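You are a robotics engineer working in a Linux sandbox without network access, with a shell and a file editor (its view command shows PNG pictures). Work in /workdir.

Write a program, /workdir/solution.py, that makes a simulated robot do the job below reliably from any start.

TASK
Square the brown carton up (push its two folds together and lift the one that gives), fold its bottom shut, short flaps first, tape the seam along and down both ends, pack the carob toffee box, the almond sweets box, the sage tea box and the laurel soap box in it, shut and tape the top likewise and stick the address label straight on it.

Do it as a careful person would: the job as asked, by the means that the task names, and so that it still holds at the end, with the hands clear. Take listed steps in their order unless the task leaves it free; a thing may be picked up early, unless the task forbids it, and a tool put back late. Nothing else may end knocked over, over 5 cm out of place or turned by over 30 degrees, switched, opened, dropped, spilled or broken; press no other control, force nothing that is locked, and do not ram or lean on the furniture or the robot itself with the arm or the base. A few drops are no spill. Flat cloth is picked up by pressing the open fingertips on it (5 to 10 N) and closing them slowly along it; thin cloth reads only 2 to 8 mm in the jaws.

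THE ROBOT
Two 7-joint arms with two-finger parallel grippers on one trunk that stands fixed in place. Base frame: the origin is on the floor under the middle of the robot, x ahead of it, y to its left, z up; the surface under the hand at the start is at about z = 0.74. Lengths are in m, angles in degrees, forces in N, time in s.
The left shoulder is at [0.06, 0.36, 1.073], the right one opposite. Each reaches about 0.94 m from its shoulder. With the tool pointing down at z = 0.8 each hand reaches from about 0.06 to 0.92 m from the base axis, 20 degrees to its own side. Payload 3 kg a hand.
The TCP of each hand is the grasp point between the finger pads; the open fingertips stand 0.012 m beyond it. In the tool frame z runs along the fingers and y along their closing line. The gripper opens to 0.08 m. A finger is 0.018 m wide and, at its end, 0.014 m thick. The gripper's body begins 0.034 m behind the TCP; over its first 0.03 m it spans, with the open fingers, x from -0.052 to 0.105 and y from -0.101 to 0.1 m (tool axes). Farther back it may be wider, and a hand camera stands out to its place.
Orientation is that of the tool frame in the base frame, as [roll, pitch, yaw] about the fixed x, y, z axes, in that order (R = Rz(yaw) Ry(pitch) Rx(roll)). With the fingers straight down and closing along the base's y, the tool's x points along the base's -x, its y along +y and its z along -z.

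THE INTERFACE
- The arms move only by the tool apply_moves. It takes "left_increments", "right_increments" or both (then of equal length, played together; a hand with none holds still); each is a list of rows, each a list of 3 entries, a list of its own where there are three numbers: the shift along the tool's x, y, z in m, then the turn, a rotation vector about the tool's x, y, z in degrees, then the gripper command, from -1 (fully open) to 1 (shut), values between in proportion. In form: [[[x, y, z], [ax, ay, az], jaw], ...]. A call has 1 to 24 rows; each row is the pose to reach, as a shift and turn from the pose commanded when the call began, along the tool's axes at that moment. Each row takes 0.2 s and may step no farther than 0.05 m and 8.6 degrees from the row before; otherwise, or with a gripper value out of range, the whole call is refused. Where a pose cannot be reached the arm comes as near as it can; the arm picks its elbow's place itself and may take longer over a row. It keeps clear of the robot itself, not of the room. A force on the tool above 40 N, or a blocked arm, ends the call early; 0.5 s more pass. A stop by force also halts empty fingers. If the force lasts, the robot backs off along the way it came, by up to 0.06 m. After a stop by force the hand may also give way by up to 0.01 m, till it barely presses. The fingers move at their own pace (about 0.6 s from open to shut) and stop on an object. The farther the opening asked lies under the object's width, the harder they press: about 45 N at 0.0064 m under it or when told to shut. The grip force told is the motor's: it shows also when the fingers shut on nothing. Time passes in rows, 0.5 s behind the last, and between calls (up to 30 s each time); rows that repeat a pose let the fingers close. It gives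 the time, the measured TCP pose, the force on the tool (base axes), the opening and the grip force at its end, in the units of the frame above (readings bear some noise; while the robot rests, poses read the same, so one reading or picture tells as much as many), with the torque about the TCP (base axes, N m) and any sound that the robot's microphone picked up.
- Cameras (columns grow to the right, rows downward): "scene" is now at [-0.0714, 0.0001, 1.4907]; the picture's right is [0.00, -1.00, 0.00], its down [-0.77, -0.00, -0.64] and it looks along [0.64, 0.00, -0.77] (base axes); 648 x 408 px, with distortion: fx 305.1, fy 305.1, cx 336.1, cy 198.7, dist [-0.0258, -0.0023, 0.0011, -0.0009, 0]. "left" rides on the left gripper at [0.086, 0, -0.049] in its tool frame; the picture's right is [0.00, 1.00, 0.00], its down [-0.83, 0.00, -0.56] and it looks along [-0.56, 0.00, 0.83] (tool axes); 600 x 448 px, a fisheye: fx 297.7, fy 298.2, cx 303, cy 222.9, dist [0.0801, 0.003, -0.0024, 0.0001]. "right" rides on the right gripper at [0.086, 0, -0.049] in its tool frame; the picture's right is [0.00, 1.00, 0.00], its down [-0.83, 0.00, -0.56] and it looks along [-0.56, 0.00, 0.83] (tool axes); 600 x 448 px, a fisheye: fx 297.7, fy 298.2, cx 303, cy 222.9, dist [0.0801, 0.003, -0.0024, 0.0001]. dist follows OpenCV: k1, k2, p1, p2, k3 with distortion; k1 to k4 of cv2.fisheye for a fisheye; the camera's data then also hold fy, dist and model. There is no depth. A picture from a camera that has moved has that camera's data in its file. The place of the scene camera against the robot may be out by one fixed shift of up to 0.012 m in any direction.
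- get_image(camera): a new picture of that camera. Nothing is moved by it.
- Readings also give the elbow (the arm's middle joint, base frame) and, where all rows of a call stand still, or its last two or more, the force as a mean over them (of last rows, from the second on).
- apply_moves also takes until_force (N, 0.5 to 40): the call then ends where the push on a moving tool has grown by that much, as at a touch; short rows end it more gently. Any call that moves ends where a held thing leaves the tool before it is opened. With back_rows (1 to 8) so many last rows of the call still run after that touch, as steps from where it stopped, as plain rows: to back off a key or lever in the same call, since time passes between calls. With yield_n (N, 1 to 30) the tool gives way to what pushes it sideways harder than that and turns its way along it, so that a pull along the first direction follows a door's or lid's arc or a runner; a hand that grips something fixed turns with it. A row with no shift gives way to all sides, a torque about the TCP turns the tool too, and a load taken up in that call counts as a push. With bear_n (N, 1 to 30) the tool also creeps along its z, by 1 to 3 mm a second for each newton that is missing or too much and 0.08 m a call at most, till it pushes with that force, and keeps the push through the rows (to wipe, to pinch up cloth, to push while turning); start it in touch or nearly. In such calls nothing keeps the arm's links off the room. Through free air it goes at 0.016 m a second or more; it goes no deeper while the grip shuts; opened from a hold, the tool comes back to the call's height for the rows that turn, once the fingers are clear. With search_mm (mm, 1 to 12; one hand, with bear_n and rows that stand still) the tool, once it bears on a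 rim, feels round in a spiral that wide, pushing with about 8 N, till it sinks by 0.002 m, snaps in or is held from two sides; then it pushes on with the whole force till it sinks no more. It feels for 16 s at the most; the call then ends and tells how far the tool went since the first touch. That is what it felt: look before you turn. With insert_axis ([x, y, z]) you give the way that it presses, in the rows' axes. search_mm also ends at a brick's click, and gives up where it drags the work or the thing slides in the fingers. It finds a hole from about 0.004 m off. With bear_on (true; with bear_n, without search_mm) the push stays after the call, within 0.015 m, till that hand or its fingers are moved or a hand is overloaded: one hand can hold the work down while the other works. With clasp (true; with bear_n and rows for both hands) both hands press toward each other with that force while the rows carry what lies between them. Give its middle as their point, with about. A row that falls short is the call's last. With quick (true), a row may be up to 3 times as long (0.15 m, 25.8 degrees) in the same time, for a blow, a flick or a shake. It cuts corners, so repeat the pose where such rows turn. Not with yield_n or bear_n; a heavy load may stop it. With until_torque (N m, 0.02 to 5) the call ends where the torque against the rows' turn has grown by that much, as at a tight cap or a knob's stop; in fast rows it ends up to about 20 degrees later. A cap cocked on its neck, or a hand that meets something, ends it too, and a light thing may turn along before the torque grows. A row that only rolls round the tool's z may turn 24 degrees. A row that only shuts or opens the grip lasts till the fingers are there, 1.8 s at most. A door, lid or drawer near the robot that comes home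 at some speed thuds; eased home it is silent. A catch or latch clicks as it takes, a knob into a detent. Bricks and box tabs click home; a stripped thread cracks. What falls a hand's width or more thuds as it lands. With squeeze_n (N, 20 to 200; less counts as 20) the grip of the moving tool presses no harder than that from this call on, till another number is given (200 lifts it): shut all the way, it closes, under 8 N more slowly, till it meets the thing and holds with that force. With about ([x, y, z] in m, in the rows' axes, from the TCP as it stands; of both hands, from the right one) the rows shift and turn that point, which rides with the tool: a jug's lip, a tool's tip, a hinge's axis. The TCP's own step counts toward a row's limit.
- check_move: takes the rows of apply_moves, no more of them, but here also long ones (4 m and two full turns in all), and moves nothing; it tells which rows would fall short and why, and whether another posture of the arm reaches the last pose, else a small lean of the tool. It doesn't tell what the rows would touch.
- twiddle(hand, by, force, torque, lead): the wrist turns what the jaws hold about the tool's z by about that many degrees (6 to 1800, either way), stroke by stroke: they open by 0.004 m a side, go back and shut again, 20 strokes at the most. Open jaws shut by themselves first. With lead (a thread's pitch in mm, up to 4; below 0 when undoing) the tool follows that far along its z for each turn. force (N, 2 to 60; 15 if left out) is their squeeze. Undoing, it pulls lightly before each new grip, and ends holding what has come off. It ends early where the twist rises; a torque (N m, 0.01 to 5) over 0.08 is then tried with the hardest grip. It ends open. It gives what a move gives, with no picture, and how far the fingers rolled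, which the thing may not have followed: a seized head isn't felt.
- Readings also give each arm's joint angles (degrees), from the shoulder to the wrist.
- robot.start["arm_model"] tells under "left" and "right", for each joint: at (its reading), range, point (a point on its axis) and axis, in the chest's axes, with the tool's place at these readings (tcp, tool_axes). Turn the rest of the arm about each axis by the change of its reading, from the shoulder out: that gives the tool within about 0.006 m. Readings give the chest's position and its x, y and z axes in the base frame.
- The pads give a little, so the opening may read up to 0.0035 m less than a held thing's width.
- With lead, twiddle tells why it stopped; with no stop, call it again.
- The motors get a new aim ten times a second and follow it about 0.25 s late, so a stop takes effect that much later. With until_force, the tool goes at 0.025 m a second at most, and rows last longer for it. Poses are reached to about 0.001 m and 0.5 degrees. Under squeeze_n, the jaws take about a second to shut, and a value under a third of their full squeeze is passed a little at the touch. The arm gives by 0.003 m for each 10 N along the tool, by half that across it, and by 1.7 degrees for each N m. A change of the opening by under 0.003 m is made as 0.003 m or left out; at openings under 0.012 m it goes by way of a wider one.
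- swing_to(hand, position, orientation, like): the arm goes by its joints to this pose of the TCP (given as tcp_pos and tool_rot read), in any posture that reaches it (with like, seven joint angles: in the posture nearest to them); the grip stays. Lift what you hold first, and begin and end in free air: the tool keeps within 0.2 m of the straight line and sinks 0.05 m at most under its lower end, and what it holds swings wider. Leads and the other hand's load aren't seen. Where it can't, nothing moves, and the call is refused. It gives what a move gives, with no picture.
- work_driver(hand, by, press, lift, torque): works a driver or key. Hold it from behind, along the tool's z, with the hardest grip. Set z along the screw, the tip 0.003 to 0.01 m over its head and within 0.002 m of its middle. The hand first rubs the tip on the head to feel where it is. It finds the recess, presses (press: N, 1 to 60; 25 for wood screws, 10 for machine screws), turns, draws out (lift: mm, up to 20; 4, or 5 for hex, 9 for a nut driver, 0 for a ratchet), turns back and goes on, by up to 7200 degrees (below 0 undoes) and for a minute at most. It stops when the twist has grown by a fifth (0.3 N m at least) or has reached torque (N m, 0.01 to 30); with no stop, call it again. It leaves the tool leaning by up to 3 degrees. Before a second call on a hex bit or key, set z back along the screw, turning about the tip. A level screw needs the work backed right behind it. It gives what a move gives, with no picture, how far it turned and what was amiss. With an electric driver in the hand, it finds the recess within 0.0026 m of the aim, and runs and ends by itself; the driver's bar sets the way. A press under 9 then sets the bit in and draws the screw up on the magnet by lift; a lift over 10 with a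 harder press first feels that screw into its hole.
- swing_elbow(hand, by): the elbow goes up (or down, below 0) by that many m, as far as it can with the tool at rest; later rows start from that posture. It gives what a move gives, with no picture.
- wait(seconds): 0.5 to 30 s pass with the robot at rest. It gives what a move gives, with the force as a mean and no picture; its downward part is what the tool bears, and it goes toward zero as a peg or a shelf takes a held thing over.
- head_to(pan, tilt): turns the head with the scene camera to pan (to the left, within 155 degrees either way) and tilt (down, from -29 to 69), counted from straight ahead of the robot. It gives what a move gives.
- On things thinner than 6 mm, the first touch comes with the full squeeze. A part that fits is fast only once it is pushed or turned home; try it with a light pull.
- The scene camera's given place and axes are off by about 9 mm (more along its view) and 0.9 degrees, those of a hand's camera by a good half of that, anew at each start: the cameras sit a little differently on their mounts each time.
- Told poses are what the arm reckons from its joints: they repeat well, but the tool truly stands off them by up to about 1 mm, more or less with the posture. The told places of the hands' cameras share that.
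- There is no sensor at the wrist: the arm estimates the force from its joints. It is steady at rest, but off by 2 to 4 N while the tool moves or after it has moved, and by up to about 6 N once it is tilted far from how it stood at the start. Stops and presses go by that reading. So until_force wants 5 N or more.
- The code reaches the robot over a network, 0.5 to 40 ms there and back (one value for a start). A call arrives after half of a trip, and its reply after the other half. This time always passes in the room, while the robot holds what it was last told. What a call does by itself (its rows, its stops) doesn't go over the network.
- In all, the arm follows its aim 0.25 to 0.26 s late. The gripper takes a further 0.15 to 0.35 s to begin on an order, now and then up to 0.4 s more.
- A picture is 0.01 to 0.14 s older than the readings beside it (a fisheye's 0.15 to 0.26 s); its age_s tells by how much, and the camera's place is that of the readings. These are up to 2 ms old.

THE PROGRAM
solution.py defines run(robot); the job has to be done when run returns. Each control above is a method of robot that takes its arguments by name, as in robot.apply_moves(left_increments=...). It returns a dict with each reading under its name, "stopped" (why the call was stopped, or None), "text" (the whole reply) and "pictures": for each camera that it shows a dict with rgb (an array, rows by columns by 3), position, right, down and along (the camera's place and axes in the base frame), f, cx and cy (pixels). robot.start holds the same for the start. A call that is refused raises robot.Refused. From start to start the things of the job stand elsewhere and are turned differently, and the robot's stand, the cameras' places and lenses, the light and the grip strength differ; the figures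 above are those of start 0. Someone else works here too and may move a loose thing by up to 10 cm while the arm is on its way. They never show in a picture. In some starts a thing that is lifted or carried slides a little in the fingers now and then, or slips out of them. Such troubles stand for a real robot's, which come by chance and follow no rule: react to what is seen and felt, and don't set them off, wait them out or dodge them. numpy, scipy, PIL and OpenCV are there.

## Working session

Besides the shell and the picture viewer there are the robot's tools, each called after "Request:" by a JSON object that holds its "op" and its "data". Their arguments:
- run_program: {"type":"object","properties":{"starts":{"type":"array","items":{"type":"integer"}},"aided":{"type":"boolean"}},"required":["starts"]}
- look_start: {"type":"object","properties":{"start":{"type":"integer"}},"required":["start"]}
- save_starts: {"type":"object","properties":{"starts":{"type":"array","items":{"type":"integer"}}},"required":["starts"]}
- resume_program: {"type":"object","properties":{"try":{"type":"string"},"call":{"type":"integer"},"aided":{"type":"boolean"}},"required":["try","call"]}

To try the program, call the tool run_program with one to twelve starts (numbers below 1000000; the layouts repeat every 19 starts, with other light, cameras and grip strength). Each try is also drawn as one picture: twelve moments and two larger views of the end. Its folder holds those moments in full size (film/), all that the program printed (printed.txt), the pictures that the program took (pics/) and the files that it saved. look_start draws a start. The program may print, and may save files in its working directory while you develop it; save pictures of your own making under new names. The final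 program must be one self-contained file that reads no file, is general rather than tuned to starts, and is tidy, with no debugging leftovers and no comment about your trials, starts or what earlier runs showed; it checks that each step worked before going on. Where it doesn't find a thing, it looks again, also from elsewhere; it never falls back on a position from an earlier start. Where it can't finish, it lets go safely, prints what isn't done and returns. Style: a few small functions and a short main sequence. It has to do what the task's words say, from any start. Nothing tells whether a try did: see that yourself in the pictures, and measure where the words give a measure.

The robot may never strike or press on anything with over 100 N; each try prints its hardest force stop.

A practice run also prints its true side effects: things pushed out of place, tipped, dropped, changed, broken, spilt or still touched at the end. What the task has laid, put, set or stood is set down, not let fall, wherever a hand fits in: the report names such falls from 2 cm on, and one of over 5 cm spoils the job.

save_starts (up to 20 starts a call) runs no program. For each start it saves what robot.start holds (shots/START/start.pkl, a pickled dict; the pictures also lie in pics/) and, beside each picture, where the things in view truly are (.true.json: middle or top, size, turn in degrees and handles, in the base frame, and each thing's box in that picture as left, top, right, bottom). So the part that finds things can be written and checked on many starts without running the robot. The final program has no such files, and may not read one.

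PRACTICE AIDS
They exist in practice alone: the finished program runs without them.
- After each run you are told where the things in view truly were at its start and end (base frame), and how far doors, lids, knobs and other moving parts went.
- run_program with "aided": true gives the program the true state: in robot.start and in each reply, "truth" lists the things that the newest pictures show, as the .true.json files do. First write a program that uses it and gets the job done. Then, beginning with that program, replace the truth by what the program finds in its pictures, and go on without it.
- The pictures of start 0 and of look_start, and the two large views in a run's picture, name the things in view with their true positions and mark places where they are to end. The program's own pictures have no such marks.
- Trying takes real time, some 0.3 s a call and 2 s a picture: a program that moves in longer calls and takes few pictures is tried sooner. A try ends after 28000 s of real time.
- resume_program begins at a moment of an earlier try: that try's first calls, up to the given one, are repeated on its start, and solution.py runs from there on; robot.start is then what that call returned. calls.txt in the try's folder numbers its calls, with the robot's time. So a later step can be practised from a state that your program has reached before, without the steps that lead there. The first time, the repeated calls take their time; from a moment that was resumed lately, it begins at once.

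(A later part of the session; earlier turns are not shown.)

```bash
cd /workdir && cat src/strokes.py src/scene.py
```

```text
FAST, BRISK, EASY, SLOW, CREEP = 0.04, 0.025, 0.015, 0.008, 0.004


def way(hand, pace, *poses, jaw=None):
    """Steps of one hand; the pace is in m a row."""
    return [{hand: T, "pace": pace, "jaws": {} if jaw is None else {hand: jaw}} for T in poses]


def both(stroke, *given):
    """Steps of a stroke that the two hands make together."""
    return joined(*(stroke(hand, *given) for hand in HANDS))


def joined(one, other):
    return [{**a, **b, "jaws": {**a["jaws"], **b["jaws"]}} for a, b in zip(one, other)]


def leaning(C, point, out, tilt, edge=0):
    """Fingertips at a point of a frame, the wrist leaning toward the camera's side."""
    R = aim(-Z * np.cos(np.radians(tilt)) - out * np.sin(np.radians(tilt)), out)
    return C @ tool_at(point, R, (edge, 0, TIP))


def hovering(T, high):
    return shifted(T, high * Z)


def grasping(hand, T, jaw):
    return way(hand, FAST, hovering(T, 0.09), jaw=jaw) + way(hand, EASY, hovering(T, 0.05)) + way(hand, 0.007, T) + way(hand, 0.007, T, jaw=0)


def box_grips(B):
    return [B @ pose(0.001 * Z, aim(-Z, sign * X)) for sign in (1, -1)]


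def nudging(hand, B, shift, yaw):
    """Fingertips press on a box and slide it."""
    held = tool_at(B[:3, 3] - 0.002 * Z, aim(-Z, turn(Z, yaw)[:, 0]))
    return (way(hand, FAST, hovering(held, 0.09), jaw=0.012) + way(hand, EASY, hovering(held, 0.02)) + way(hand, CREEP, held)
            + way(hand, SLOW, shifted(held, shift)) + way(hand, EASY, shifted(held, shift + 0.09 * Z)))


def lifting(hand, T, height):
    return way(hand, 0.01, hovering(T, 0.04)) + way(hand, BRISK, hovering(T, height - T[2, 3]))


def lowering(hand, T, height):
    return way(hand, BRISK, hovering(T, height - T[2, 3]), hovering(T, 0.04)) + way(hand, CREEP, T)


def releasing(hand, T, jaw, height):
    return way(hand, EASY, T, jaw=jaw) + way(hand, 0.012, hovering(T, 0.05)) + way(hand, BRISK, hovering(T, height - T[2, 3]))


def dragging(hand, F, G, askew=0):
    """Fingertips press on the flat carton and take it from one pose to another."""
    middle = placed(F, 0.075 * X)
    across = level(*middle, askew - 90 - bearing((np.linalg.inv(F) @ G)[:, 0]) / 2)
    held = leaning(across, [SIDE[hand] * 0.08, 0, 0.007], SIDE[hand] * X, 5)
    track = [T @ np.linalg.inv(F) @ held for T in leg(F, G, 4)]
    return (way(hand, FAST, hovering(held, 0.14), jaw=0.03) + way(hand, BRISK, hovering(held, 0.04)) + way(hand, CREEP, held)
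            + way(hand, 0.012, *track) + way(hand, EASY, hovering(track[-1], 0.03)) + way(hand, FAST, hovering(track[-1], 0.14)))


def backing(F, tilt, back=0.0, height=0.0):
    """The left fingers stand behind the fold that stays on the table."""
    return leaning(F, [-0.102 - back, 0, height + 0.0023 + 0.018 * np.sin(np.radians(tilt))], -X, tilt, -FINGER)


def free_fold(angle, push, height):
    return np.array([0.102 + 0.15 * np.cos(np.radians(angle)) - push, 0, height + 0.15 * np.sin(np.radians(angle))])


def opening(F):
    """The hands push the two folds together, and the right one takes its fold up."""
    def step(pace, angle, push, tilt, back=0.0, height=0.0):
        right = leaning(F, free_fold(angle, push, height - 0.003), -X, np.interp(angle, [10, 40], [7, 0]), FINGER)
        return joined(way("left", pace, backing(F, tilt, back, height), jaw=0.04), way("right", pace, right, jaw=0.04))
    rise = [(2, 0, 5), (2, 0.016, 5), (5, 0.021, 5), (8, 0.021, 5), (12, 0.018, 5), (17, 0.013, 5), (25, 0.009, 5), (35, 0.006, 8),
            (50, 0.004, 20), (65, 0.002, 23), (78, 0.002, 23), (60, -0.008, 23), (45, -0.02, 23)]
    return (step(FAST, 2, -0.015, 5, 0.015, 0.12) + step(BRISK, 2, -0.015, 5, 0.015, 0.04) + step(SLOW, 2, -0.015, 5, 0.015)
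            + sum((step(0.006, *given) for given in rise), []) + way("right", BRISK, leaning(F, free_fold(45, -0.04, 0.1), -X, 0)))


def straddling(F, angle, push, press, tilt=15, width=0.04):
    """The right fingers astride the free fold: the outer one pushes it, the inner one holds it down."""
    t, k = np.radians([angle, tilt])
    edge = 0.002 * np.sin(t) if angle < 90 else 0.004 / np.tan(t / 2) - 0.002
    across = width / np.cos(k) if angle < 90 - tilt else width * np.sin(t + k) / np.sin(t)
    R = aim([-np.sin(k), 0, -np.cos(k)], -Y)
    return F @ tool_at(free_fold(angle, push + across - edge, 0.008 - press), R, (0, width / 2, TIP))


def overbending(F, angle):
    """Bends the carton's creases well past square, so that it rests about square."""
    first = straddling(F, angle, -0.015, -0.002)
    arc = [(angle, 0.002, 0, 0), (65, 0.004, 0, 0), (78, 0.004, 0.002, 0), (85, 0.004, 0.005, 0.004), (92, 0.003, 0.006, 0.016), (98, 0.002, 0.006, 0.04)]
    arc = arc[:1] + [given for given in arc[1:] if given[0] > angle]
    last = straddling(F, 79, 0, 0.001)
    return (joined(way("left", FAST, backing(F, 23, 0.01, 0.1), jaw=0.04), way("right", FAST, hovering(first, 0.08), jaw=0.04))
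            + joined(way("left", SLOW, backing(F, 23, 0.01), *(backing(F, 23, given[3]) for given in arc)),
                     way("right", SLOW, first, *(straddling(F, *given[:3]) for given in arc)))
            + way("left", FAST, backing(F, 0, 0.11, 0.2)) + way("right", SLOW, *(straddling(F, a, 0, 0.004) for a in (110, 122, 132)))
            + way("right", 0.007, *(straddling(F, a, 0, 0.003) for a in (120, 105, 90)), last, last @ pose(-0.02 * Z)) + way("right", FAST, last @ pose(-0.12 * Z)))


def rolling_over(hand, A, B, half, lean, tilt=35):
    """The hands clasp two walls and roll the carton a quarter turn about the line between them, which goes from one pose to another."""
    def clasp(F, lean, spare, lift):
        T = leaning(np.eye(4), [SIDE[hand] * (half + spare), 0, 0], SIDE[hand] * X, tilt, -FINGER)
        return shifted(F, lift * Z) @ turned(T, np.zeros(3), X, lean)
    top = max(A[2, 3], B[2, 3]) + 0.045
    arc = [clasp(F, lean - 15 * k, -0.003, top - F[2, 3]) for k, F in enumerate([A] + leg(A, B, 6))]
    end = lean - 90
    return (way(hand, FAST, clasp(A, 0.7 * lean, 0.055, 0.17), clasp(A, lean, 0.045, 0.03), jaw=0.042) + way(hand, 0.01, clasp(A, lean, 0.025, 0))
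            + way(hand, CREEP, clasp(A, lean, -0.003, 0)) + way(hand, EASY, *arc, clasp(B, end, -0.003, 0.015))
            + way(hand, CREEP, clasp(B, end, -0.003, 0)) + way(hand, 0.006, clasp(B, end, 0.02, 0.003)) + way(hand, FAST, clasp(B, 0.7 * end, 0.055, 0.17)))


def tipping(hand, A, edge, lever, lean):
    """The knobs on the backs of the hands clasp the long walls at a pose, turn the carton in the air and roll it down over its lowest edge."""
    def clasp(F, lean, spare=-0.002, lift=0):
        R = turn(Y, lean) @ turn(X, -15 * g) @ aim(-Z, g * Y)
        return hovering(F, lift) @ tool_at([0, g * (0.079 + spare), 0], R, (-0.052, 0, -0.045))

    g, top = SIDE[hand], TABLE + np.linalg.norm(lever) + 0.012
    arc = [edge @ pose(turn(Y, -a) @ lever) for a in (70, 80, 90)]
    flight = [at_level(F, top) for F in [A] + leg(A, arc[0], 5)]
    poses = [clasp(F, lean - a) for F, a in zip(flight + arc, (0, 14, 28, 42, 56, 70, 70, 60, 48))]
    return (way(hand, FAST, clasp(at_level(A, 1.05), lean / 2, 0.04), clasp(A, lean, 0.03, 0.03), jaw=0.012) + way(hand, 0.01, clasp(A, lean, 0.02))
            + way(hand, CREEP, clasp(A, lean)) + way(hand, 0.012, *poses[:6]) + way(hand, 0.006, *poses[6:], clasp(arc[2], lean - 48, 0.02, 0.005))
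            + way(hand, FAST, clasp(at_level(arc[2], 1.05), lean - 48, 0.04)))


def on_long_flap(hand, C, angle, inside, radius=0.056):
    """Fingertips on the inner or outer face of the hand's long flap, which stands at an angle from upright."""
    g, a, face = SIDE[hand], np.radians(angle), -0.002 if inside else 0.002
    point = [0, g * (WIDE - radius * np.sin(a) + face * np.cos(a)), radius * np.cos(a) + face * np.sin(a)]
    tilt = np.interp(angle, [-40, 40, 70], [10, 25, 40]) if hand == "right" else 10
    return leaning(C, point, g * Y, tilt, FINGER if inside or angle > 90 - tilt else -FINGER)


def splaying(hand, C):
    """Bends the long flaps outward, out of the way."""
    arc = [on_long_flap(hand, C, a, True) for a in (18, 0, -25, -50, -75, -100)]
    return way(hand, FAST, hovering(arc[0], 0.07), jaw=0.012) + way(hand, EASY, *arc, hovering(arc[-1], 0.13))


def creasing(hand, C, jaw=0.07):
    """One finger starts a short flap off; the other stands against the flap's side edge, so that the tube cannot fold up."""
    g = SIDE[hand]
    R = turn(Z, 13) @ aim(-Z, g * X)
    tips = [(-0.02, 0.01, 0.12), (-0.02, 0.01, 0.051), (-0.004, 0.01, 0.051), (0, 0, 0.051), (0.01, 0, 0.051), (0.03, 0, 0.044), (0.045, 0, 0.026),
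            (0.05, 0, 0.016), (0.04, 0.004, 0.05), (0.02, 0.006, 0.12)]
    poses = [C @ tool_at([g * (LONG - u), g * (0.004 + spare), h], R, (-FINGER, jaw / 2, TIP)) for u, spare, h in tips]
    return way(hand, FAST, poses[0], jaw=jaw) + way(hand, 0.012, *poses[1:])


def short_folding(hand, C, dip):
    g = SIDE[hand]
    tips = [(-0.02, 0.12, -8), (-0.02, 0.051, -8), (0.01, 0.051, 0), (0.03, 0.044, 2), (0.044, 0.026, 4), (0.052, 0.002, 5),
            (0.052, -dip, 5), (0.048, 0.1, 3)]
    poses = [leaning(C, [g * (LONG - u), 0, h], g * X, tilt, -FINGER) for u, h, tilt in tips]
    return way(hand, FAST, poses[0], jaw=0.03) + way(hand, EASY, *poses[1:6]) + way(hand, 0.005, poses[6]) + way(hand, EASY, poses[7])


def long_folding(C):
    """The right hand brings its long flap over the short ones that the left holds down; then the left folds its own."""
    def sweep(hand):
        edge = [(WIDE + FLAP * np.sin(a), FLAP * np.cos(a) - 0.019) for a in np.radians([75, 60, 45, 30, 15])]
        rise = [leaning(C, [0, SIDE[hand] * n, h], SIDE[hand] * Y, 10, -FINGER) for n, h in edge]
        fold = [on_long_flap(hand, C, a, False, r) for a, r in ((10, 0.056), (40, 0.055), (70, 0.048), (96, 0.042))]
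        return [hovering(rise[0], 0.11)] + rise + fold + [shifted(fold[-1], 0.11 * Z + 0.05 * SIDE[hand] * C[:3, 1])]
    right, left = sweep("right"), sweep("left")
    hold = [leaning(C, [0, n, h], -Y, 0) for n, h in ((-0.045, 0.12), (-0.045, 0.05), (-0.045, -0.004), (-0.057, 0.05))]
    return (way("right", FAST, right[0], jaw=0.012) + way("left", FAST, hold[0], jaw=0.08) + way("left", EASY, *hold[1:3]) + way("right", EASY, *right[1:9])
            + way("left", EASY, hold[3], left[0]) + way("right", EASY, right[9]) + way("left", EASY, *left[1:10], jaw=0.012)
            + joined(way("left", EASY, left[10]), way("right", EASY, right[10])))


ROLLER = np.array([0.142, -0.049, 0])
GRIP = pose([-0.035, -0.017, 0.004], aim(turn(Y, 9) @ -Z, -X))


def taking_gun(G):
    """The right hand looks at the tape gun from above its roll, then takes it by the handle."""
    return way("right", FAST, G @ pose([0.06, 0, 0.17]) @ GRIP, jaw=0.06) + grasping("right", G @ GRIP, 0.06) + lifting("right", G @ GRIP, 0.97)


def gunning(C, grip, pace, *places):
    """Steps with the gun's roller at places (along the seam, above it, forward lean of the handle)."""
    spins = [turn(Y, lean) @ np.column_stack([-Z, -X, Y]) for _, _, lean in places]
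    return way("right", pace, *(C @ pose([s, 0, h] - R @ ROLLER, R) @ grip for (s, h, _), R in zip(places, spins)))


def taping(C, lean, grip=GRIP):
    """The stages of laying a strip up one end, along the seam and down the other end, while the left hand holds the carton."""
    def left(pace, s, *places):
        return way("left", pace, *(leaning(C, [s, n, h], turn(Z, 30) @ -X, 18, FINGER) for n, h in places), jaw=0.07)

    roll = partial(gunning, C, grip)
    return dict(
        near=left(EASY, 0.065, (0, 0.12), (0, 0.02)) + left(0.005, 0.065, (0, -0.006)) + roll(EASY, (-0.145, 0.1, lean / 3), (-0.145, -0.01, lean), (-0.14, -0.052, lean)),
        before=roll(CREEP, (-0.13, -0.052, lean)),
        up=roll(0.006, (-0.11, -0.008, lean)),
        onto=roll(0.006, (-0.11, 0.019, lean), (-0.103, 0.022, lean / 2), (-0.092, 0.021, 0)),
        start=roll(0.006, (-0.07, 0.0105, 0)),
        along=left(BRISK, 0.065, (0, 0.02), (-0.2, 0.05)) + roll(0.01, (0.085, 0.0105, 10)),
        over=left(FAST, -0.065, (-0.2, 0.06), (-0.05, 0.05)) + left(EASY, -0.065, (0, 0.03), (0, 0.01)) + left(CREEP, -0.065, (0, -0.005))
        + roll(0.006, (0.1, 0.01, 30), (0.112, 0.015, 48), (0.122, 0.003, 56), (0.123, -0.012, 56)) + roll(CREEP, (0.121, -0.012, 56)),
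        down=roll(0.006, (0.11, -0.06, 56)),
        cut=roll(CREEP, (0.111, -0.06, 47), (0.113, -0.06, 40)),
        away=roll(EASY, (0.14, -0.055, 38), (0.15, 0.1, 20)) + left(EASY, -0.065, (0, 0.12)))


def gun_balls(grip=GRIP):
    middles = [(-0.135, -0.017), (-0.09, -0.017), (0.01, 0.009), (0.064, 0.009), (0.037, 0.036), (0.037, -0.018), (0.095, -0.02), (0.128, -0.036)]
    balls = np.array([[x, y, 0, 0.031 if x > 0 else 0.022] for x, y in middles])
    balls[:, :3] = placed(np.linalg.inv(grip), balls[:, :3])
    return np.vstack([HAND_BALLS, balls])


def pinching(hand, C, height=0.053):
    return leaning(C, [SIDE[hand] * LONG, SIDE[hand] * 0.05, height], SIDE[hand] * Y, 10)


def carrying(hand, C, goal):
    """The hands pinch the short flaps, which keeps the tube square, and slide it to a goal."""
    track = [pinching(hand, F) for F in leg(C, goal, int(np.ceil(max(1, gap(C, goal)[1] / 6))))]
    return (way(hand, FAST, pinching(hand, C, 0.13), jaw=0.04) + way(hand, EASY, pinching(hand, C)) + way(hand, EASY, pinching(hand, C), jaw=0)
            + way(hand, 0.011, *track) + way(hand, EASY, track[-1], jaw=0.03) + way(hand, FAST, pinching(hand, goal, 0.13)))


def slanted(F, side, *places):
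    """Poses of a hand that points down at half a right angle along a frame's x, its jaws one above the other."""
    return [F @ pose([s, 0, h], aim(X - Z, side * Y)) for s, h in places]


def peeling(hand, L, side):
    """Takes the label by the end that juts out from the feeder and draws it off."""
    poses = slanted(L, side, (-0.11, 0.1), (-0.08, 0.03), (-0.049, 0.0145), (-0.085, 0.06), (-0.105, 0.15))
    return way(hand, FAST, poses[0], jaw=0.05) + way(hand, EASY, poses[1]) + way(hand, 0.006, poses[2]) + way(hand, CREEP, *poses[2:4], jaw=0) + way(hand, SLOW, poses[4])


def dabbing(hand, F, *spots):
    """Fingertips press on spots along a frame's x."""
    def at(s, h):
        return leaning(F, [s, 0, h], X, 20, FINGER)
    dabs = sum((way(hand, EASY, at(s, 0.02)) + way(hand, CREEP, at(s, -0.002)) + way(hand, EASY, at(s, 0.02)) for s in spots), [])
    return way(hand, FAST, at(0.1, 0.14), jaw=0.03) + dabs + way(hand, BRISK, at(0.1, 0.14))


def sticking(hand, F, side):
    """One hand trails the label onto a frame, the other presses its far end down, then the rest of it."""
    poses = slanted(F, side, (-0.016, 0.16), (-0.016, 0.098), (-0.034, 0.069), (-0.046, 0.045), (-0.049, 0.03), (-0.078, 0.027), (-0.11, 0.06), (-0.17, 0.16))
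    dabs = dabbing(other_hand(hand), F, 0.04, 0, -0.04)
    return (way(hand, EASY, *poses[:2]) + dabs[:1] + way(hand, SLOW, *poses[2:5]) + dabs[1:3] + way(hand, CREEP, poses[4], jaw=0.014)
            + way(hand, CREEP, poses[5]) + way(hand, BRISK, *poses[6:]) + dabs[3:])


HOME = both(lambda hand: way(hand, FAST, pose([0.48, -SIDE[hand] * 0.46, 1.16], aim(-Z, -X))))
AHEAD = (-5, 52)
SPREAD = [0.03, 0.03, 8, 10, 15, 15, 15, 15]


def alike(T, other):
    """Of a level pose and the same turned half round, the one that is more like another."""
    return T if T[:3, 0] @ other[:3, 0] > 0 else T @ level(0, 0, 0, 180)


class Scene:
    """What the cameras have shown of the table and the things on it."""

    def __init__(self, arms):
        self.arms, self.places, self.homes, self.gaze = arms, {}, {}, None
        self.mounts = {camera: np.eye(4) for camera in CAMERAS}
        self.table = self.bench = self.lean = self.needed = self.carton = self.states = self.shape = self.angles = None
        self.held = self.holder = self.grip = None

    def view(self, camera, gaze=AHEAD):
        robot = self.arms.robot
        if camera == "scene" and gaze != self.gaze:
            robot.head_to(pan=gaze[0], tilt=gaze[1])
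            robot.wait(seconds=0.5)
            self.gaze = gaze
        return View(robot.get_image(camera=camera)["pictures"][camera], camera, self.mounts[camera])

    def views_around(self):
        """Views of the table, each from somewhere else."""
        yield self.view("scene")
        self.arms.ready(HOME)
        for gaze in (AHEAD, (20, 50), (-30, 50), (-5, 65)):
            yield self.view("scene", gaze)
        for hand, x, y in (("left", 0.42, 0.15), ("left", 0.62, 0.2), ("right", 0.45, -0.2), ("right", 0.45, -0.5)):
            steps = way(hand, FAST, pose([x, y, 1.1], aim(-Z, -X)))
            if self.arms.plan(steps)[0] > 0:
                self.arms.ready(steps)
                yield self.view(hand)

    def seek(self, name, finder, *views):
        for view in chain(views, self.views_around()):
            found = finder(view)
            if found is not None:
                return found
        raise Failed(f"the {name} is nowhere to be seen")

    def note(self, name, T):
        self.places[name] = alike(T, self.places.get(name, T)) if name in BOXES else T
        self.arms.blocks[name] = blocks_of(name, T)

    def find(self, name, *views):
        self.note(name, self.seek(name, FINDERS[name], *views))

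    def survey(self):
        self.arms.ready(HOME)
        view = self.view("scene")
        self.table = self.seek("table", find_table, view)
        leaflet = find_leaflet(view, self.table)
        if leaflet is not None:
            self.note("leaflet", leaflet)
        for name in FINDERS:
            self.find(name, view)
        self.expect(self.seek("carton", lambda view: find_flat([view]), view), (lying, [2]))

    def calibrate(self):
        """Each hand looks at the boxes from four sides."""
        middle, views = np.mean([self.places[name][:3, 3] for name in BOXES], 0), [self.view("scene")]
        for hand in HANDS:
            inward = bearing(self.arms.links[hand].points[1] - middle)
            for roll, height in ((45, 1.06), (-15, 0.94), (-75, 1.06), (-135, 0.94), (-45, 1.0)):
                steps = way(hand, FAST, pose([*middle[:2], height], aim(-Z, turn(Z, inward - SIDE[hand] * roll)[:, 0])))
                if self.arms.plan(steps)[0] > 0:
                    self.arms.ready(steps)
                    views.append(self.view(hand))
            self.arms.ready(HOME)
        self.mounts = camera_mounts(views, self.places)

    def expect(self, F, *states):
        """Takes note of where the carton is and of the states (shape and angles) that it may be in, the likeliest first."""
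        self.carton, self.states, (self.shape, self.angles) = at_level(F, TABLE), states, states[0]
        self.arms.blocks["carton"] = [block_around(F, shape(*F[:2, 3], bearing(F[:, 0]), *angles)) for shape, angles in states]

    def best_fit(self, views, places):
        fits = [(shape, *fit_carton(views, shape, np.r_[place, angles], SPREAD[:3 + len(angles)]), 0.04 * (k > 0))
                for place in places for k, (shape, angles) in enumerate(self.states)]
        return max(fits, key=lambda found: found[2] - found[3])[:3]

    def look(self):
        """Measures the carton with all cameras; it, or a box, may have been moved."""
        place = np.r_[self.carton[:2, 3], bearing(self.carton[:, 0])]
        for _ in range(2):
            views = [self.view(camera) for camera in CAMERAS]
            for name in set(BOXES) & set(self.arms.blocks):
                B = find_box(views[2], name)
                if B is not None and not close(B, self.places[name], 0.025, 360):
                    self.note(name, B)
            shape, values, share = self.best_fit(views, [place])
            if share < 0.6:
                rough = self.best_fit(views[2:], [place + [x, y, 0] for x in (-0.07, 0, 0.07) for y in (-0.07, 0, 0.07)])[1]
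                shape, values, share = self.best_fit(views, [rough[:3]])
            if share >= 0.6:
                return self.expect(level(*values[:2], TABLE, values[2]), (shape, values[3:]))
            self.arms.withdraw()
        raise Failed("the carton does not look as it should")

    def hold(self, name=None, hand=None, grip=None):
        """Takes note of what a hand holds and of its pose on that, or of the hands' being empty."""
        self.held, self.holder, self.grip = name, hand, grip
        self.arms.blocks.pop(name, None)
        self.arms.links["right"].load, self.arms.top_pace = (gun_balls(grip), EASY) if name == "tape gun" else (HAND_BALLS, FAST)

    def look_at_grip(self):
        if self.held == "tape gun":
            grip = find_grip(self.view("right"), self.arms.at("right"))
            check(grip is not None and close(grip, GRIP, 0.01, 10), "the tape gun has slid in the hand")
            self.hold("tape gun", "right", grip)

    def approach(self, courses, touched, look):
        """Takes the hands to the start of a course and looks from there; tells which course it is."""
        for _ in range(4):
            chosen = self.arms.ready(*courses(), touched=touched)
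            look(starts(courses()[chosen]))
            if self.arms.poised(courses()[chosen], touched):
                return chosen
        raise Failed(f"the hands do not get to the {touched[0]}")

    def at_carton(self, courses):
        chosen = self.approach(courses, ["carton"], lambda hands: (self.look_at_grip(), self.look()))
        return courses()[chosen]

    def at_thing(self, name, courses):
        return self.approach(courses, [name, "carton"], lambda hands: self.find(name, *map(self.view, hands)))
```

```bash
cd /workdir && cat src/layout.py src/arms.py
```

```text
def at_level(F, z):
    return hovering(F, z - F[2, 3])


def blocks_of(name, T):
    """Blocks (pose and half sizes) that wrap a thing."""
    if name in BOXES:
        parts = [([0, 0, -BOXES[name][2] / 2], np.array(BOXES[name]) / 2)]
    elif name == "label":
        parts = [([0.026, 0, -0.0375], [0.06, 0.06, 0.0375]), ([0, 0, 0], [0.057, 0.038, 0.001])]
    elif name == "tape gun":
        parts = [([0.037, 0.009, 0], [0.05, 0.05, 0.029]), ([0.115, -0.035, 0], [0.04, 0.027, 0.029]), ([-0.08, -0.017, 0], [0.06, 0.012, 0.018])]
    else:
        return [(T @ pose([0.068, 0, 0.133], turn(Y, 27)), np.array([0.003, 0.21, 0.15]))]
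    return [(T @ pose(middle), np.array(half)) for middle, half in parts]


def block_around(F, solids):
    corners = placed(np.linalg.inv(F), solids.reshape(-1, 3))
    return F @ pose((corners.max(0) + corners.min(0)) / 2), np.ptp(corners, axis=0) / 2


def thinned(balls):
    return balls[np.unique(np.round(balls / 0.015), axis=0, return_index=True)[1]]


def swept(steps, load=HAND_BALLS):
    """Balls that wrap the hands and wrists all along a course; the load is the right hand's."""
    balls = []
    for hand in HANDS:
        path = [step[hand] for step in steps if hand in step]
        poses = np.array([T for A, B in zip(path[:1] + path, path) for T in leg(A, B, 1 + int(gap(A, B)[0] / 0.02))]).reshape(-1, 4, 4)
        balls.append(carried(np.vstack([WRIST_BALLS, load if hand == "right" else HAND_BALLS]), poses[:, :3, 3], poses[:, :3, :3]).reshape(-1, 4))
    return thinned(np.vstack(balls))


def crust(shapes):
    """Small balls all over the panels of some shapes of the carton."""
    solids = np.concatenate(shapes)
    shares = np.stack(np.meshgrid(np.linspace(0, 1, 9), [0.5], np.linspace(0, 1, 4)), -1).reshape(-1, 3)
    points = (solids[:, :1] + shares @ (solids[:, [4, 2, 1]] - solids[:, :1])).reshape(-1, 3)
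    return thinned(np.column_stack([points, np.full(len(points), 0.004)]))


def moved(balls, F):
    return np.column_stack([placed(F, balls[:, :3]), balls[:, 3]])


def standing_up(F, square=80):
    middle = F @ pose(0.075 * np.cos(np.radians(square)) * X)
    return [both(rolling_over, at_level(middle, 0.819), at_level(F, ON_FLAPS + 0.002), 0.104, lean) for lean in (20, 10, 35)]


def turning_over(C, W, quarter):
    """Courses for the first or second quarter of turning the carton over, which take it from one frame to another."""
    hold, lever, edge = [([0.05, 0, ON_FLAPS - 0.005], [0.152, 0, 0.117], 0.087), ([0.032, 0, ON_END + 0.04], [0.081, 0, 0.144], 0.104)][quarter]
    return [both(tipping, at_level(C, 0) @ pose(hold), W @ pose(edge * X), lever, lean) for lean in (45, 35, 55)]


def opening_courses(F, W):
    return [opening(F), overbending(F, 24), standing_up(F)[0], both(carrying, at_level(F, BOTTOM_RIM), at_level(W, BOTTOM_RIM))]


def closing_courses(W):
    rims = [at_level(W, z) for z in (BOTTOM_RIM, TOP_RIM)]
    return [turning_over(W, W, 0)[0], turning_over(W @ pose(-0.035 * X), W, 1)[0]] + [steps for C in rims for steps in (both(splaying, C), both(short_folding, C, 0.014), long_folding(C))] + [both(creasing, rims[0])]


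def taping_courses(W, lean):
    return [sum(taping(at_level(W, z), lean).values(), []) for z in (BOTTOM_RIM, TOP_RIM)]


def opening_zone():
    """The room that hands and carton take up while it is squared up and stood on end, about its lowest wall."""
    F = level(0, 0, TABLE, 0)
    shapes = [lying(0, 0, 0, a) for a in range(2, 135, 12)] + [panels(pose(0.88 * Z, turn(X, a)), 90) for a in range(0, 91, 15)]
    return np.vstack([crust(shapes + [panels(pose(ON_FLAPS * Z), 90)]), swept(sum(opening_courses(F, F)[:3], []))])


def closing_zone():
    """The room that hands and carton take up while it is shut, turned over and packed, about its middle."""
    W = level(0, 0, TABLE, 0)
    shapes = [panels(pose(z * Z), 90, (a, 0, a, 0), lower) for z, lower in ((ON_FLAPS, 0), (ON_BOTTOM, 90)) for a in (-100, -50)]
    shapes += [panels(pose([s, 0, z], turn(Y, a)), 90, (90,) * 4) for s, z, a in ((0.02, 0.9, -45), (-0.035, ON_END, -90), (-0.02, 0.87, -135))]
    return np.vstack([crust(shapes), *map(swept, closing_courses(W))])


def taping_zone(lean):
    return np.vstack([swept(steps, gun_balls()) for steps in taping_courses(level(0, 0, TABLE, 0), lean)])


def flat_zone(route):
    """The room that the flat carton takes up along a route."""
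    poses = route[:1] + [F for A, B in zip(route, route[1:]) for F in leg(A, B, 6)]
    rim = np.array([[x, y, 0.008, 0.004] for x in np.linspace(-0.1, 0.25, 15) for y in np.linspace(-0.12, 0.12, 11) if abs(y) > 0.11 or abs(x - 0.075) > 0.17])
    return np.array([moved(rim, F) for F in poses])


def room_for(zone, F, blocks):
    """The least distance between some blocks and a zone that is given about a frame on the table."""
    back = np.linalg.inv(at_level(F, 0))
    return float(clearance(zone, [(back @ place, half) for place, half in blocks]))


def footing(table, F, length, width):
    """How far the corners of a rectangle about a frame are inside the table's edge."""
    return min(inside(table, p) for p in placed(F, (CORNERS[::2] - 0.5) * [length, width, 0]))


def first_workable(options, worth, works, what):
    """The best of some options that passes a costly test."""
    ranked = sorted(((worth(option), k) for k, option in enumerate(options)), reverse=True)
    for value, k in ranked[:40]:
        if works(options[k]):
            return options[k]
    raise Failed(f"there is no room to {what}")


def reachable(arms, courses, load=HAND_BALLS):
    """Whether the arms could follow all of some courses once the boxes are out of the way."""
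    before, arms.links["right"].load = arms.links["right"].load, load
    able = all(arms.plan(steps, ("carton", *BOXES), 0.1)[0] > 0 for steps in courses)
    arms.links["right"].load = before
    return able


def fixtures(arms):
    return blocks_without(arms, "carton", *BOXES)


def blocks_without(arms, *names):
    return [block for name, blocks in arms.blocks.items() if name not in names for block in blocks]


def choose_bench(arms, table, places, wanted):
    """Where on the table the carton is shut, packed and labelled, and how much of the wanted lean the tape gun can have there."""
    zone, fixed = closing_zone(), fixtures(arms)
    zones = {lean: taping_zone(lean) for lean in np.linspace(wanted, 0, 1 + int(np.ceil(-wanted / 11)))}
    visits = [swept(peeling("left", places["label"], 1)), swept(taking_gun(places["tape gun"]))]

    def worth(option):
        W, lean, room = option
        x, y = W[:2, 3]
        awkward = 0.1 * abs(x - 0.46) + 0.3 * max(0, 0.4 - x) + 0.03 * abs(y + 0.17) + 0.3 * max(0, abs(y + 0.17) - 0.08)
        return min(room, room_for(zones[lean], W, fixed)) - awkward - 4e-4 * abs(bearing(W[:, 0]) + 145 + 280 * (x - 0.46)) - 0.001 * lean

    def room_at(W):
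        carton = [(hovering(W, 0.06), np.array([LONG, WIDE, 0.06]))]
        return min(0.03, room_for(zone, W, fixed), footing(table, W, 0.2, 0.15) + 0.01, *(clearance(balls, carton) for balls in visits))

    def works(option):
        return reachable(arms, closing_courses(option[0])) and reachable(arms, taping_courses(*option[:2]), gun_balls())

    benches = [level(x, y, TABLE, 211 - 280 * (x - 0.46) + askew) for x in np.arange(0.36, 0.53, 0.02) for y in np.arange(-0.3, 0, 0.02) for askew in (-6, 0, 6, 12)]
    options = [(W, lean, room) for W, room in zip(benches, map(room_at, benches)) for lean in zones]
    return first_workable(options, worth, works, "shut the carton")[:2]


def choose_opening(arms, table, flat, bench):
    """Where the carton is squared up: where it lies, if that will do."""
    zone, fixed = opening_zone(), fixtures(arms)

    def worth(F):
        x, y = F[:2, 3]
        cramped = 0.1 * max(0, 0.46 - x) + 0.3 * max(0, 0.41 - x) + 0.2 * max(0, y + 0.1) + 3e-4 * abs(bearing(F[:, 0]) + 85)
        room = min(0.018, room_for(zone, F, fixed), footing(table, F, 0.2, 0.15) + 0.01)
        return room - cramped - 0.02 * gap(F, bench)[0] - 0.02 * gap(F, flat)[0] + 0.004 * (F is flat)

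    options = [flat] + [level(x, y, TABLE, yaw) for x in np.arange(0.36, 0.57, 0.02) for y in np.arange(-0.34, 0, 0.015) for yaw in (-78, -85, -92)]
    return first_workable(options, worth, lambda F: reachable(arms, opening_courses(F, bench)), "square the carton up")


def drags(F, G):
    return [both(dragging, F, G, askew) for askew in (0, 25, -25)]


def choose_route(arms, table, flat, goal):
    """The poses through which the flat carton is dragged to a goal."""
    fixed = fixtures(arms)

    def through(*stops):
        return [flat] + [F for A, B in zip(stops, stops[1:]) for F in leg(A, B, 1 + int(gap(A, B)[1] / 65))]

    def worth(route):
        room = np.minimum(clearance(flat_zone(route), fixed), 0.02)
        borne = min(0.1, *(inside(table, placed(F, 0.075 * X)) for F in route[1:]))
        return room[2:].min() + room.mean() + borne - sum(0.004 + 0.03 * gap(A, B)[0] for A, B in zip(route, route[1:]))

    def works(route):
        return all(any(reachable(arms, [steps]) for steps in drags(F, G)) for F, G in zip(route, route[1:]))

    aside = [(x, y, 0) for x in np.arange(-0.12, 0.13, 0.03) for y in np.arange(-0.12, 0.13, 0.03)]
    vias = [shifted(blend(flat, goal, share), shift) for share in (0, 0.33, 0.67, 1) for shift in aside]
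    return first_workable([through(flat, goal)] + [through(flat, via, goal) for via in vias], worth, works, "drag the carton")


def needed_room(route, bench):
    """Balls over the part of the table that has to be free of boxes."""
    slide = [panels(at_level(F, ON_FLAPS), 90) for F in leg(route[-1], bench, 5)]
    strokes = [swept(steps) for F, G in zip(route, route[1:]) for steps in drags(F, G)]
    balls = np.vstack([moved(opening_zone(), at_level(route[-1], 0)), moved(closing_zone(), at_level(bench, 0)), crust(slide), *strokes, *flat_zone(route)[1:]])
    return balls[balls[:, 2] - balls[:, 3] < TABLE + 0.06]


def parking_spots(arms, table, name, needed, bench):
    """Free places for a box, with room for the fingers around it, the handiest first."""
    others = blocks_without(arms, name)
    spots = [level(x, y, TABLE + BOXES[name][2], 0) for x in np.arange(0.2, 0.8, 0.02) for y in np.arange(-0.1, 0.6, 0.02)]
    spots = [B for B in spots if inside(table, B[:2, 3]) > 0.06 and clearance(needed, blocks_of(name, B)) > 0.03]
    spots = [B for B in spots if clearance(moved(np.array([[0, 0, 0, 0.07], [0, 0.08, 0.07, 0.05], [0, -0.08, 0.07, 0.05]]), B), others) > 0.01]
    return sorted(spots, key=lambda B: gap(B, shifted(bench, 0.4 * Y))[0] + 3 * max(0, 0.37 - np.hypot(*(B[:2, 3] - arms.links["left"].points[1, :2]))))


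def grip_room(others, B):
    """How much room the hand has to take a box from above."""
    return max(float(clearance(swept(grasping("left", G, 0.078)), others)) for G in box_grips(B))


def choose_nudge(arms, table, name, B):
    """The shift that frees a box that stands too near something, and the turns of the hand that fit in there."""
    others = blocks_without(arms, name)
    body = crust([[(CORNERS[:, [0, 2, 1]] - [0.5, 0.5, 1]) * BOXES[name]]])

    def worth(shift):
        passing = min(float(clearance(moved(body, shifted(B, share * shift)), others)) for share in (0.3, 0.6, 1))
        return min(0.02, grip_room(others, shifted(B, shift))) + min(0.01, passing) + min(0.06, inside(table, B[:3, 3] + shift)) - 0.05 * np.linalg.norm(shift)

    shift = max((r * turn(Z, a)[:, 0] for r in (0.03, 0.05, 0.08) for a in range(0, 360, 20)), key=worth)
    return shift, sorted(range(0, 360, 20), key=lambda yaw: -clearance(swept(nudging("left", B, shift, yaw)), others))[:4]


def starts(steps):
    return {h: step[h] for step in steps[::-1] for h in HANDS if h in step}


class Arms:
    """Moves the hands through courses: lists of steps, each with base-frame poses, a pace and jaw openings."""

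    def __init__(self, robot):
        self.robot = robot
        self.reading = robot.wait(seconds=0.5)
        self.aimed = {h: self.at(h) for h in HANDS}
        self.opening = {h: 0.08 for h in HANDS}
        self.links = {h: Linkage(robot.start, h) for h in HANDS}
        self.blocks = {}
        self.heard = ""
        self.top_pace = FAST

    def at(self, hand):
        R = Rotation.from_euler("xyz", self.reading[hand + "_tool_rot"], degrees=True)
        return pose(self.reading[hand + "_tcp_pos"], R.as_matrix())

    def width(self, hand):
        return self.reading[hand + "_gripper_width"]

    def force(self, hand):
        return np.array(self.reading[hand + "_force"])

    def joints(self, hand):
        return np.array(self.reading[hand + "_joint angles"])

    def rows(self, hand, path):
        jaw = float(np.clip(1 - self.opening[hand] / 0.04, -1, 1))
        steps = np.linalg.inv(self.aimed[hand]) @ np.array(path)
        return [[s[:3, 3].tolist(), Rotation.from_matrix(s[:3, :3]).as_rotvec(degrees=True).tolist(), jaw] for s in steps]

    def fill(self, steps, pace):
        """Cuts the legs between steps into rows."""
        paths = {h: [self.aimed[h]] for h in HANDS if any(h in step for step in steps)}
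        for step in steps:
            gaps = [gap(paths[h][-1], step[h]) for h in paths if h in step]
            count = int(np.ceil(max(1e-3, *(max(d / pace, a / min(8, 500 * pace)) for d, a in gaps))))
            for h, path in paths.items():
                path += leg(path[-1], step.get(h, path[-1]), count)
        return {h: path[1:] for h, path in paths.items()}

    def move(self, paths, **given):
        """One call of rows; gives the reason why it did not go through, if any."""
        self.reading = self.robot.apply_moves(**{h + "_increments": self.rows(h, path) for h, path in paths.items()}, **given)
        self.heard += self.reading.get("heard") or ""
        gaps = np.array([gap(self.at(h), path[-1]) for h, path in paths.items()])
        stopped = self.reading["stopped"] or ("fell short" if (gaps > [0.018, 6]).any() else None)
        self.aimed.update({h: self.at(h) for h in HANDS} if stopped else {h: path[-1] for h, path in paths.items()})
        return stopped

    def play(self, steps, **given):
        """Goes through a course, which has to go through."""
        for (pace, jaws), alike in groupby(steps, lambda step: (step["pace"], step["jaws"])):
            self.opening.update(jaws)
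            paths = self.fill(list(alike), min(pace, self.top_pace))
            for first in range(0, len(next(iter(paths.values()))), 24):
                stopped = self.move({h: path[first:first + 24] for h, path in paths.items()}, **given)
                if stopped:
                    raise Failed(f"a move was stopped ({stopped})")

    def settle(self):
        """Waits till the hands, which touch nothing, stand still, and counts on from where they are."""
        self.reading = self.robot.wait(seconds=0.5)
        self.aimed = {h: self.at(h) for h in HANDS}

    def options(self, hand, steps, touched, anew):
        """A hand's best ways into a course."""
        link, given = self.links[hand], [step[hand] for step in steps if hand in step]
        path = [given[0] if given else self.aimed[hand]]
        for step in steps:
            path.append(step.get(hand, path[-1]))
        blocks, passed = ([b for name, some in self.blocks.items() if (name in touched) == which for b in some] for which in (False, True))
        ways, tracks, marks, costs = link.options(self.joints(hand), path[1:], blocks, passed, given and anew)
        keep = np.argsort(costs - np.minimum(marks, 0.6))[:24]
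        return dict(kinds=keep, postures=ways[keep, -4], ways=link.balls(ways[keep]), tracks=link.balls(tracks[keep]),
                    marks=marks[keep] if given else np.ones(1), costs=costs[keep])

    def plan(self, steps, touched=(), margin=0, anew=True):
        """Worth of a course (above 0 if it is safe), and how and in which order the hands get to its start."""
        left, right = (self.options(h, steps, touched, anew) for h in HANDS)
        lw, rw = left["ways"][:, None], right["ways"][None]
        orders = [np.minimum(apart(lw[:, :, 1:], rw[:, :, :1]), apart(lw[:, :, -1:], rw[:, :, 1:])).min(-1),
                  np.minimum(apart(lw[:, :, :1], rw[:, :, 1:]), apart(lw[:, :, 1:], rw[:, :, -1:])).min(-1)]
        between = np.minimum(apart(left["tracks"][:, None], right["tracks"][None]).min(-1) + 0.01, np.max(orders, 0)) / 0.04
        marks = np.minimum(np.minimum.outer(left["marks"], right["marks"]), between) - margin
        worth = np.where(marks > 0, 3 + np.minimum(marks, 0.5) + 0.15 * marks - np.add.outer(left["costs"], right["costs"]), marks)
        i, j = np.unravel_index(worth.argmax(), worth.shape)
        entries = [(h, found["kinds"][k], found["postures"][k]) for h, found, k in zip(HANDS, (left, right), (i, j))]
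        return worth[i, j], entries if orders[0][i, j] >= orders[1][i, j] else entries[::-1]

    def poised(self, steps, touched):
        """Whether the hands are about at the start of a course, in postures that can follow all of it."""
        return all(close(self.aimed[h], T, 0.02, 8) for h, T in starts(steps).items()) and self.plan(steps, touched, -0.16, False)[0] > 0

    def ready(self, *courses, touched=()):
        """Brings the hands to the start of the best of some courses, in postures that can follow all of it; tells which that is."""
        for attempt in range(4):
            plans = [self.plan(steps, touched, -0.05 * attempt) for steps in courses]
            best = int(np.argmax([worth for worth, _ in plans]))
            first = starts(courses[best])
            if plans[best][0] > 0 and all(self.enter(h, first[h], kind, q) for h, kind, q in plans[best][1] if h in first):
                self.settle()
                return best
            self.withdraw(attempt)
        raise Failed("the arms find no way to their next place")

    def enter(self, hand, T, kind, posture):
        """Takes a hand to a pose: straight (kind 0), overhead (1) or by a swing into a posture."""
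        up, over = (self.links[hand].raised(end) for end in (self.aimed[hand], T))
        if kind > 1:
            self.play(way(hand, FAST, up))
            angles = Rotation.from_matrix(over[:3, :3]).as_euler("xyz", degrees=True)
            try:
                self.reading = self.robot.swing_to(hand=hand, position=over[:3, 3].tolist(), orientation=angles.tolist(), like=posture.tolist())
            except self.robot.Refused:
                return False
            self.aimed[hand] = self.at(hand)
        self.play(way(hand, FAST, *([up, over, T] if kind == 1 else [T])))
        return True

    def glide(self, hand, pace, *poses, **given):
        """Moves a hand, which may stop short."""
        path = self.fill(way(hand, pace, *poses), min(pace, self.top_pace))[hand]
        any(self.move({hand: path[first:first + 24]}, **given) for first in range(0, len(path), 24))

    def back_off(self, holding=None):
        """Empty hands open, and hands that are low down go back and up."""
        self.opening.update({h: max(self.opening[h], 0.03) for h in HANDS if h != holding})
        for h in HANDS:
            T = self.aimed[h]
            back = T @ pose(-0.03 * Z * (T[2, 2] < -0.3 and h != holding))
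            self.glide(h, EASY, T, T, T, *([back, hovering(back, 0.08)] if T[2, 3] < 0.97 else []))
        self.settle()

    def withdraw(self, variant=0):
        """Both hands go up and out to their own sides, as far as they can without turning."""
        for h in sorted(HANDS, key=lambda h: -SIDE[h] * self.aimed[h][1, 3]):
            link, here, other = self.links[h], self.aimed[h], other_hand(h)
            up = link.raised(here)
            side = pose([0.52 - 0.05 * (variant % 2), -SIDE[h] * (0.4 - 0.06 * variant), up[2, 3] + 0.02 * variant], up[:3, :3])
            for path in ([up, side], [blend(here, up, 0.4), side], [up, blend(up, side, 0.5)], [up]):
                track, mark = link.follow(self.joints(h)[None], [here] + [T for A, B in zip([here] + path, path) for T in leg(A, B, 4)], [])
                if mark[0] > -0.2 and apart(link.balls(track[0, 2:]), self.links[other].balls(self.joints(other))).min() > 0:
                    self.glide(h, FAST, *path)
                    break
```

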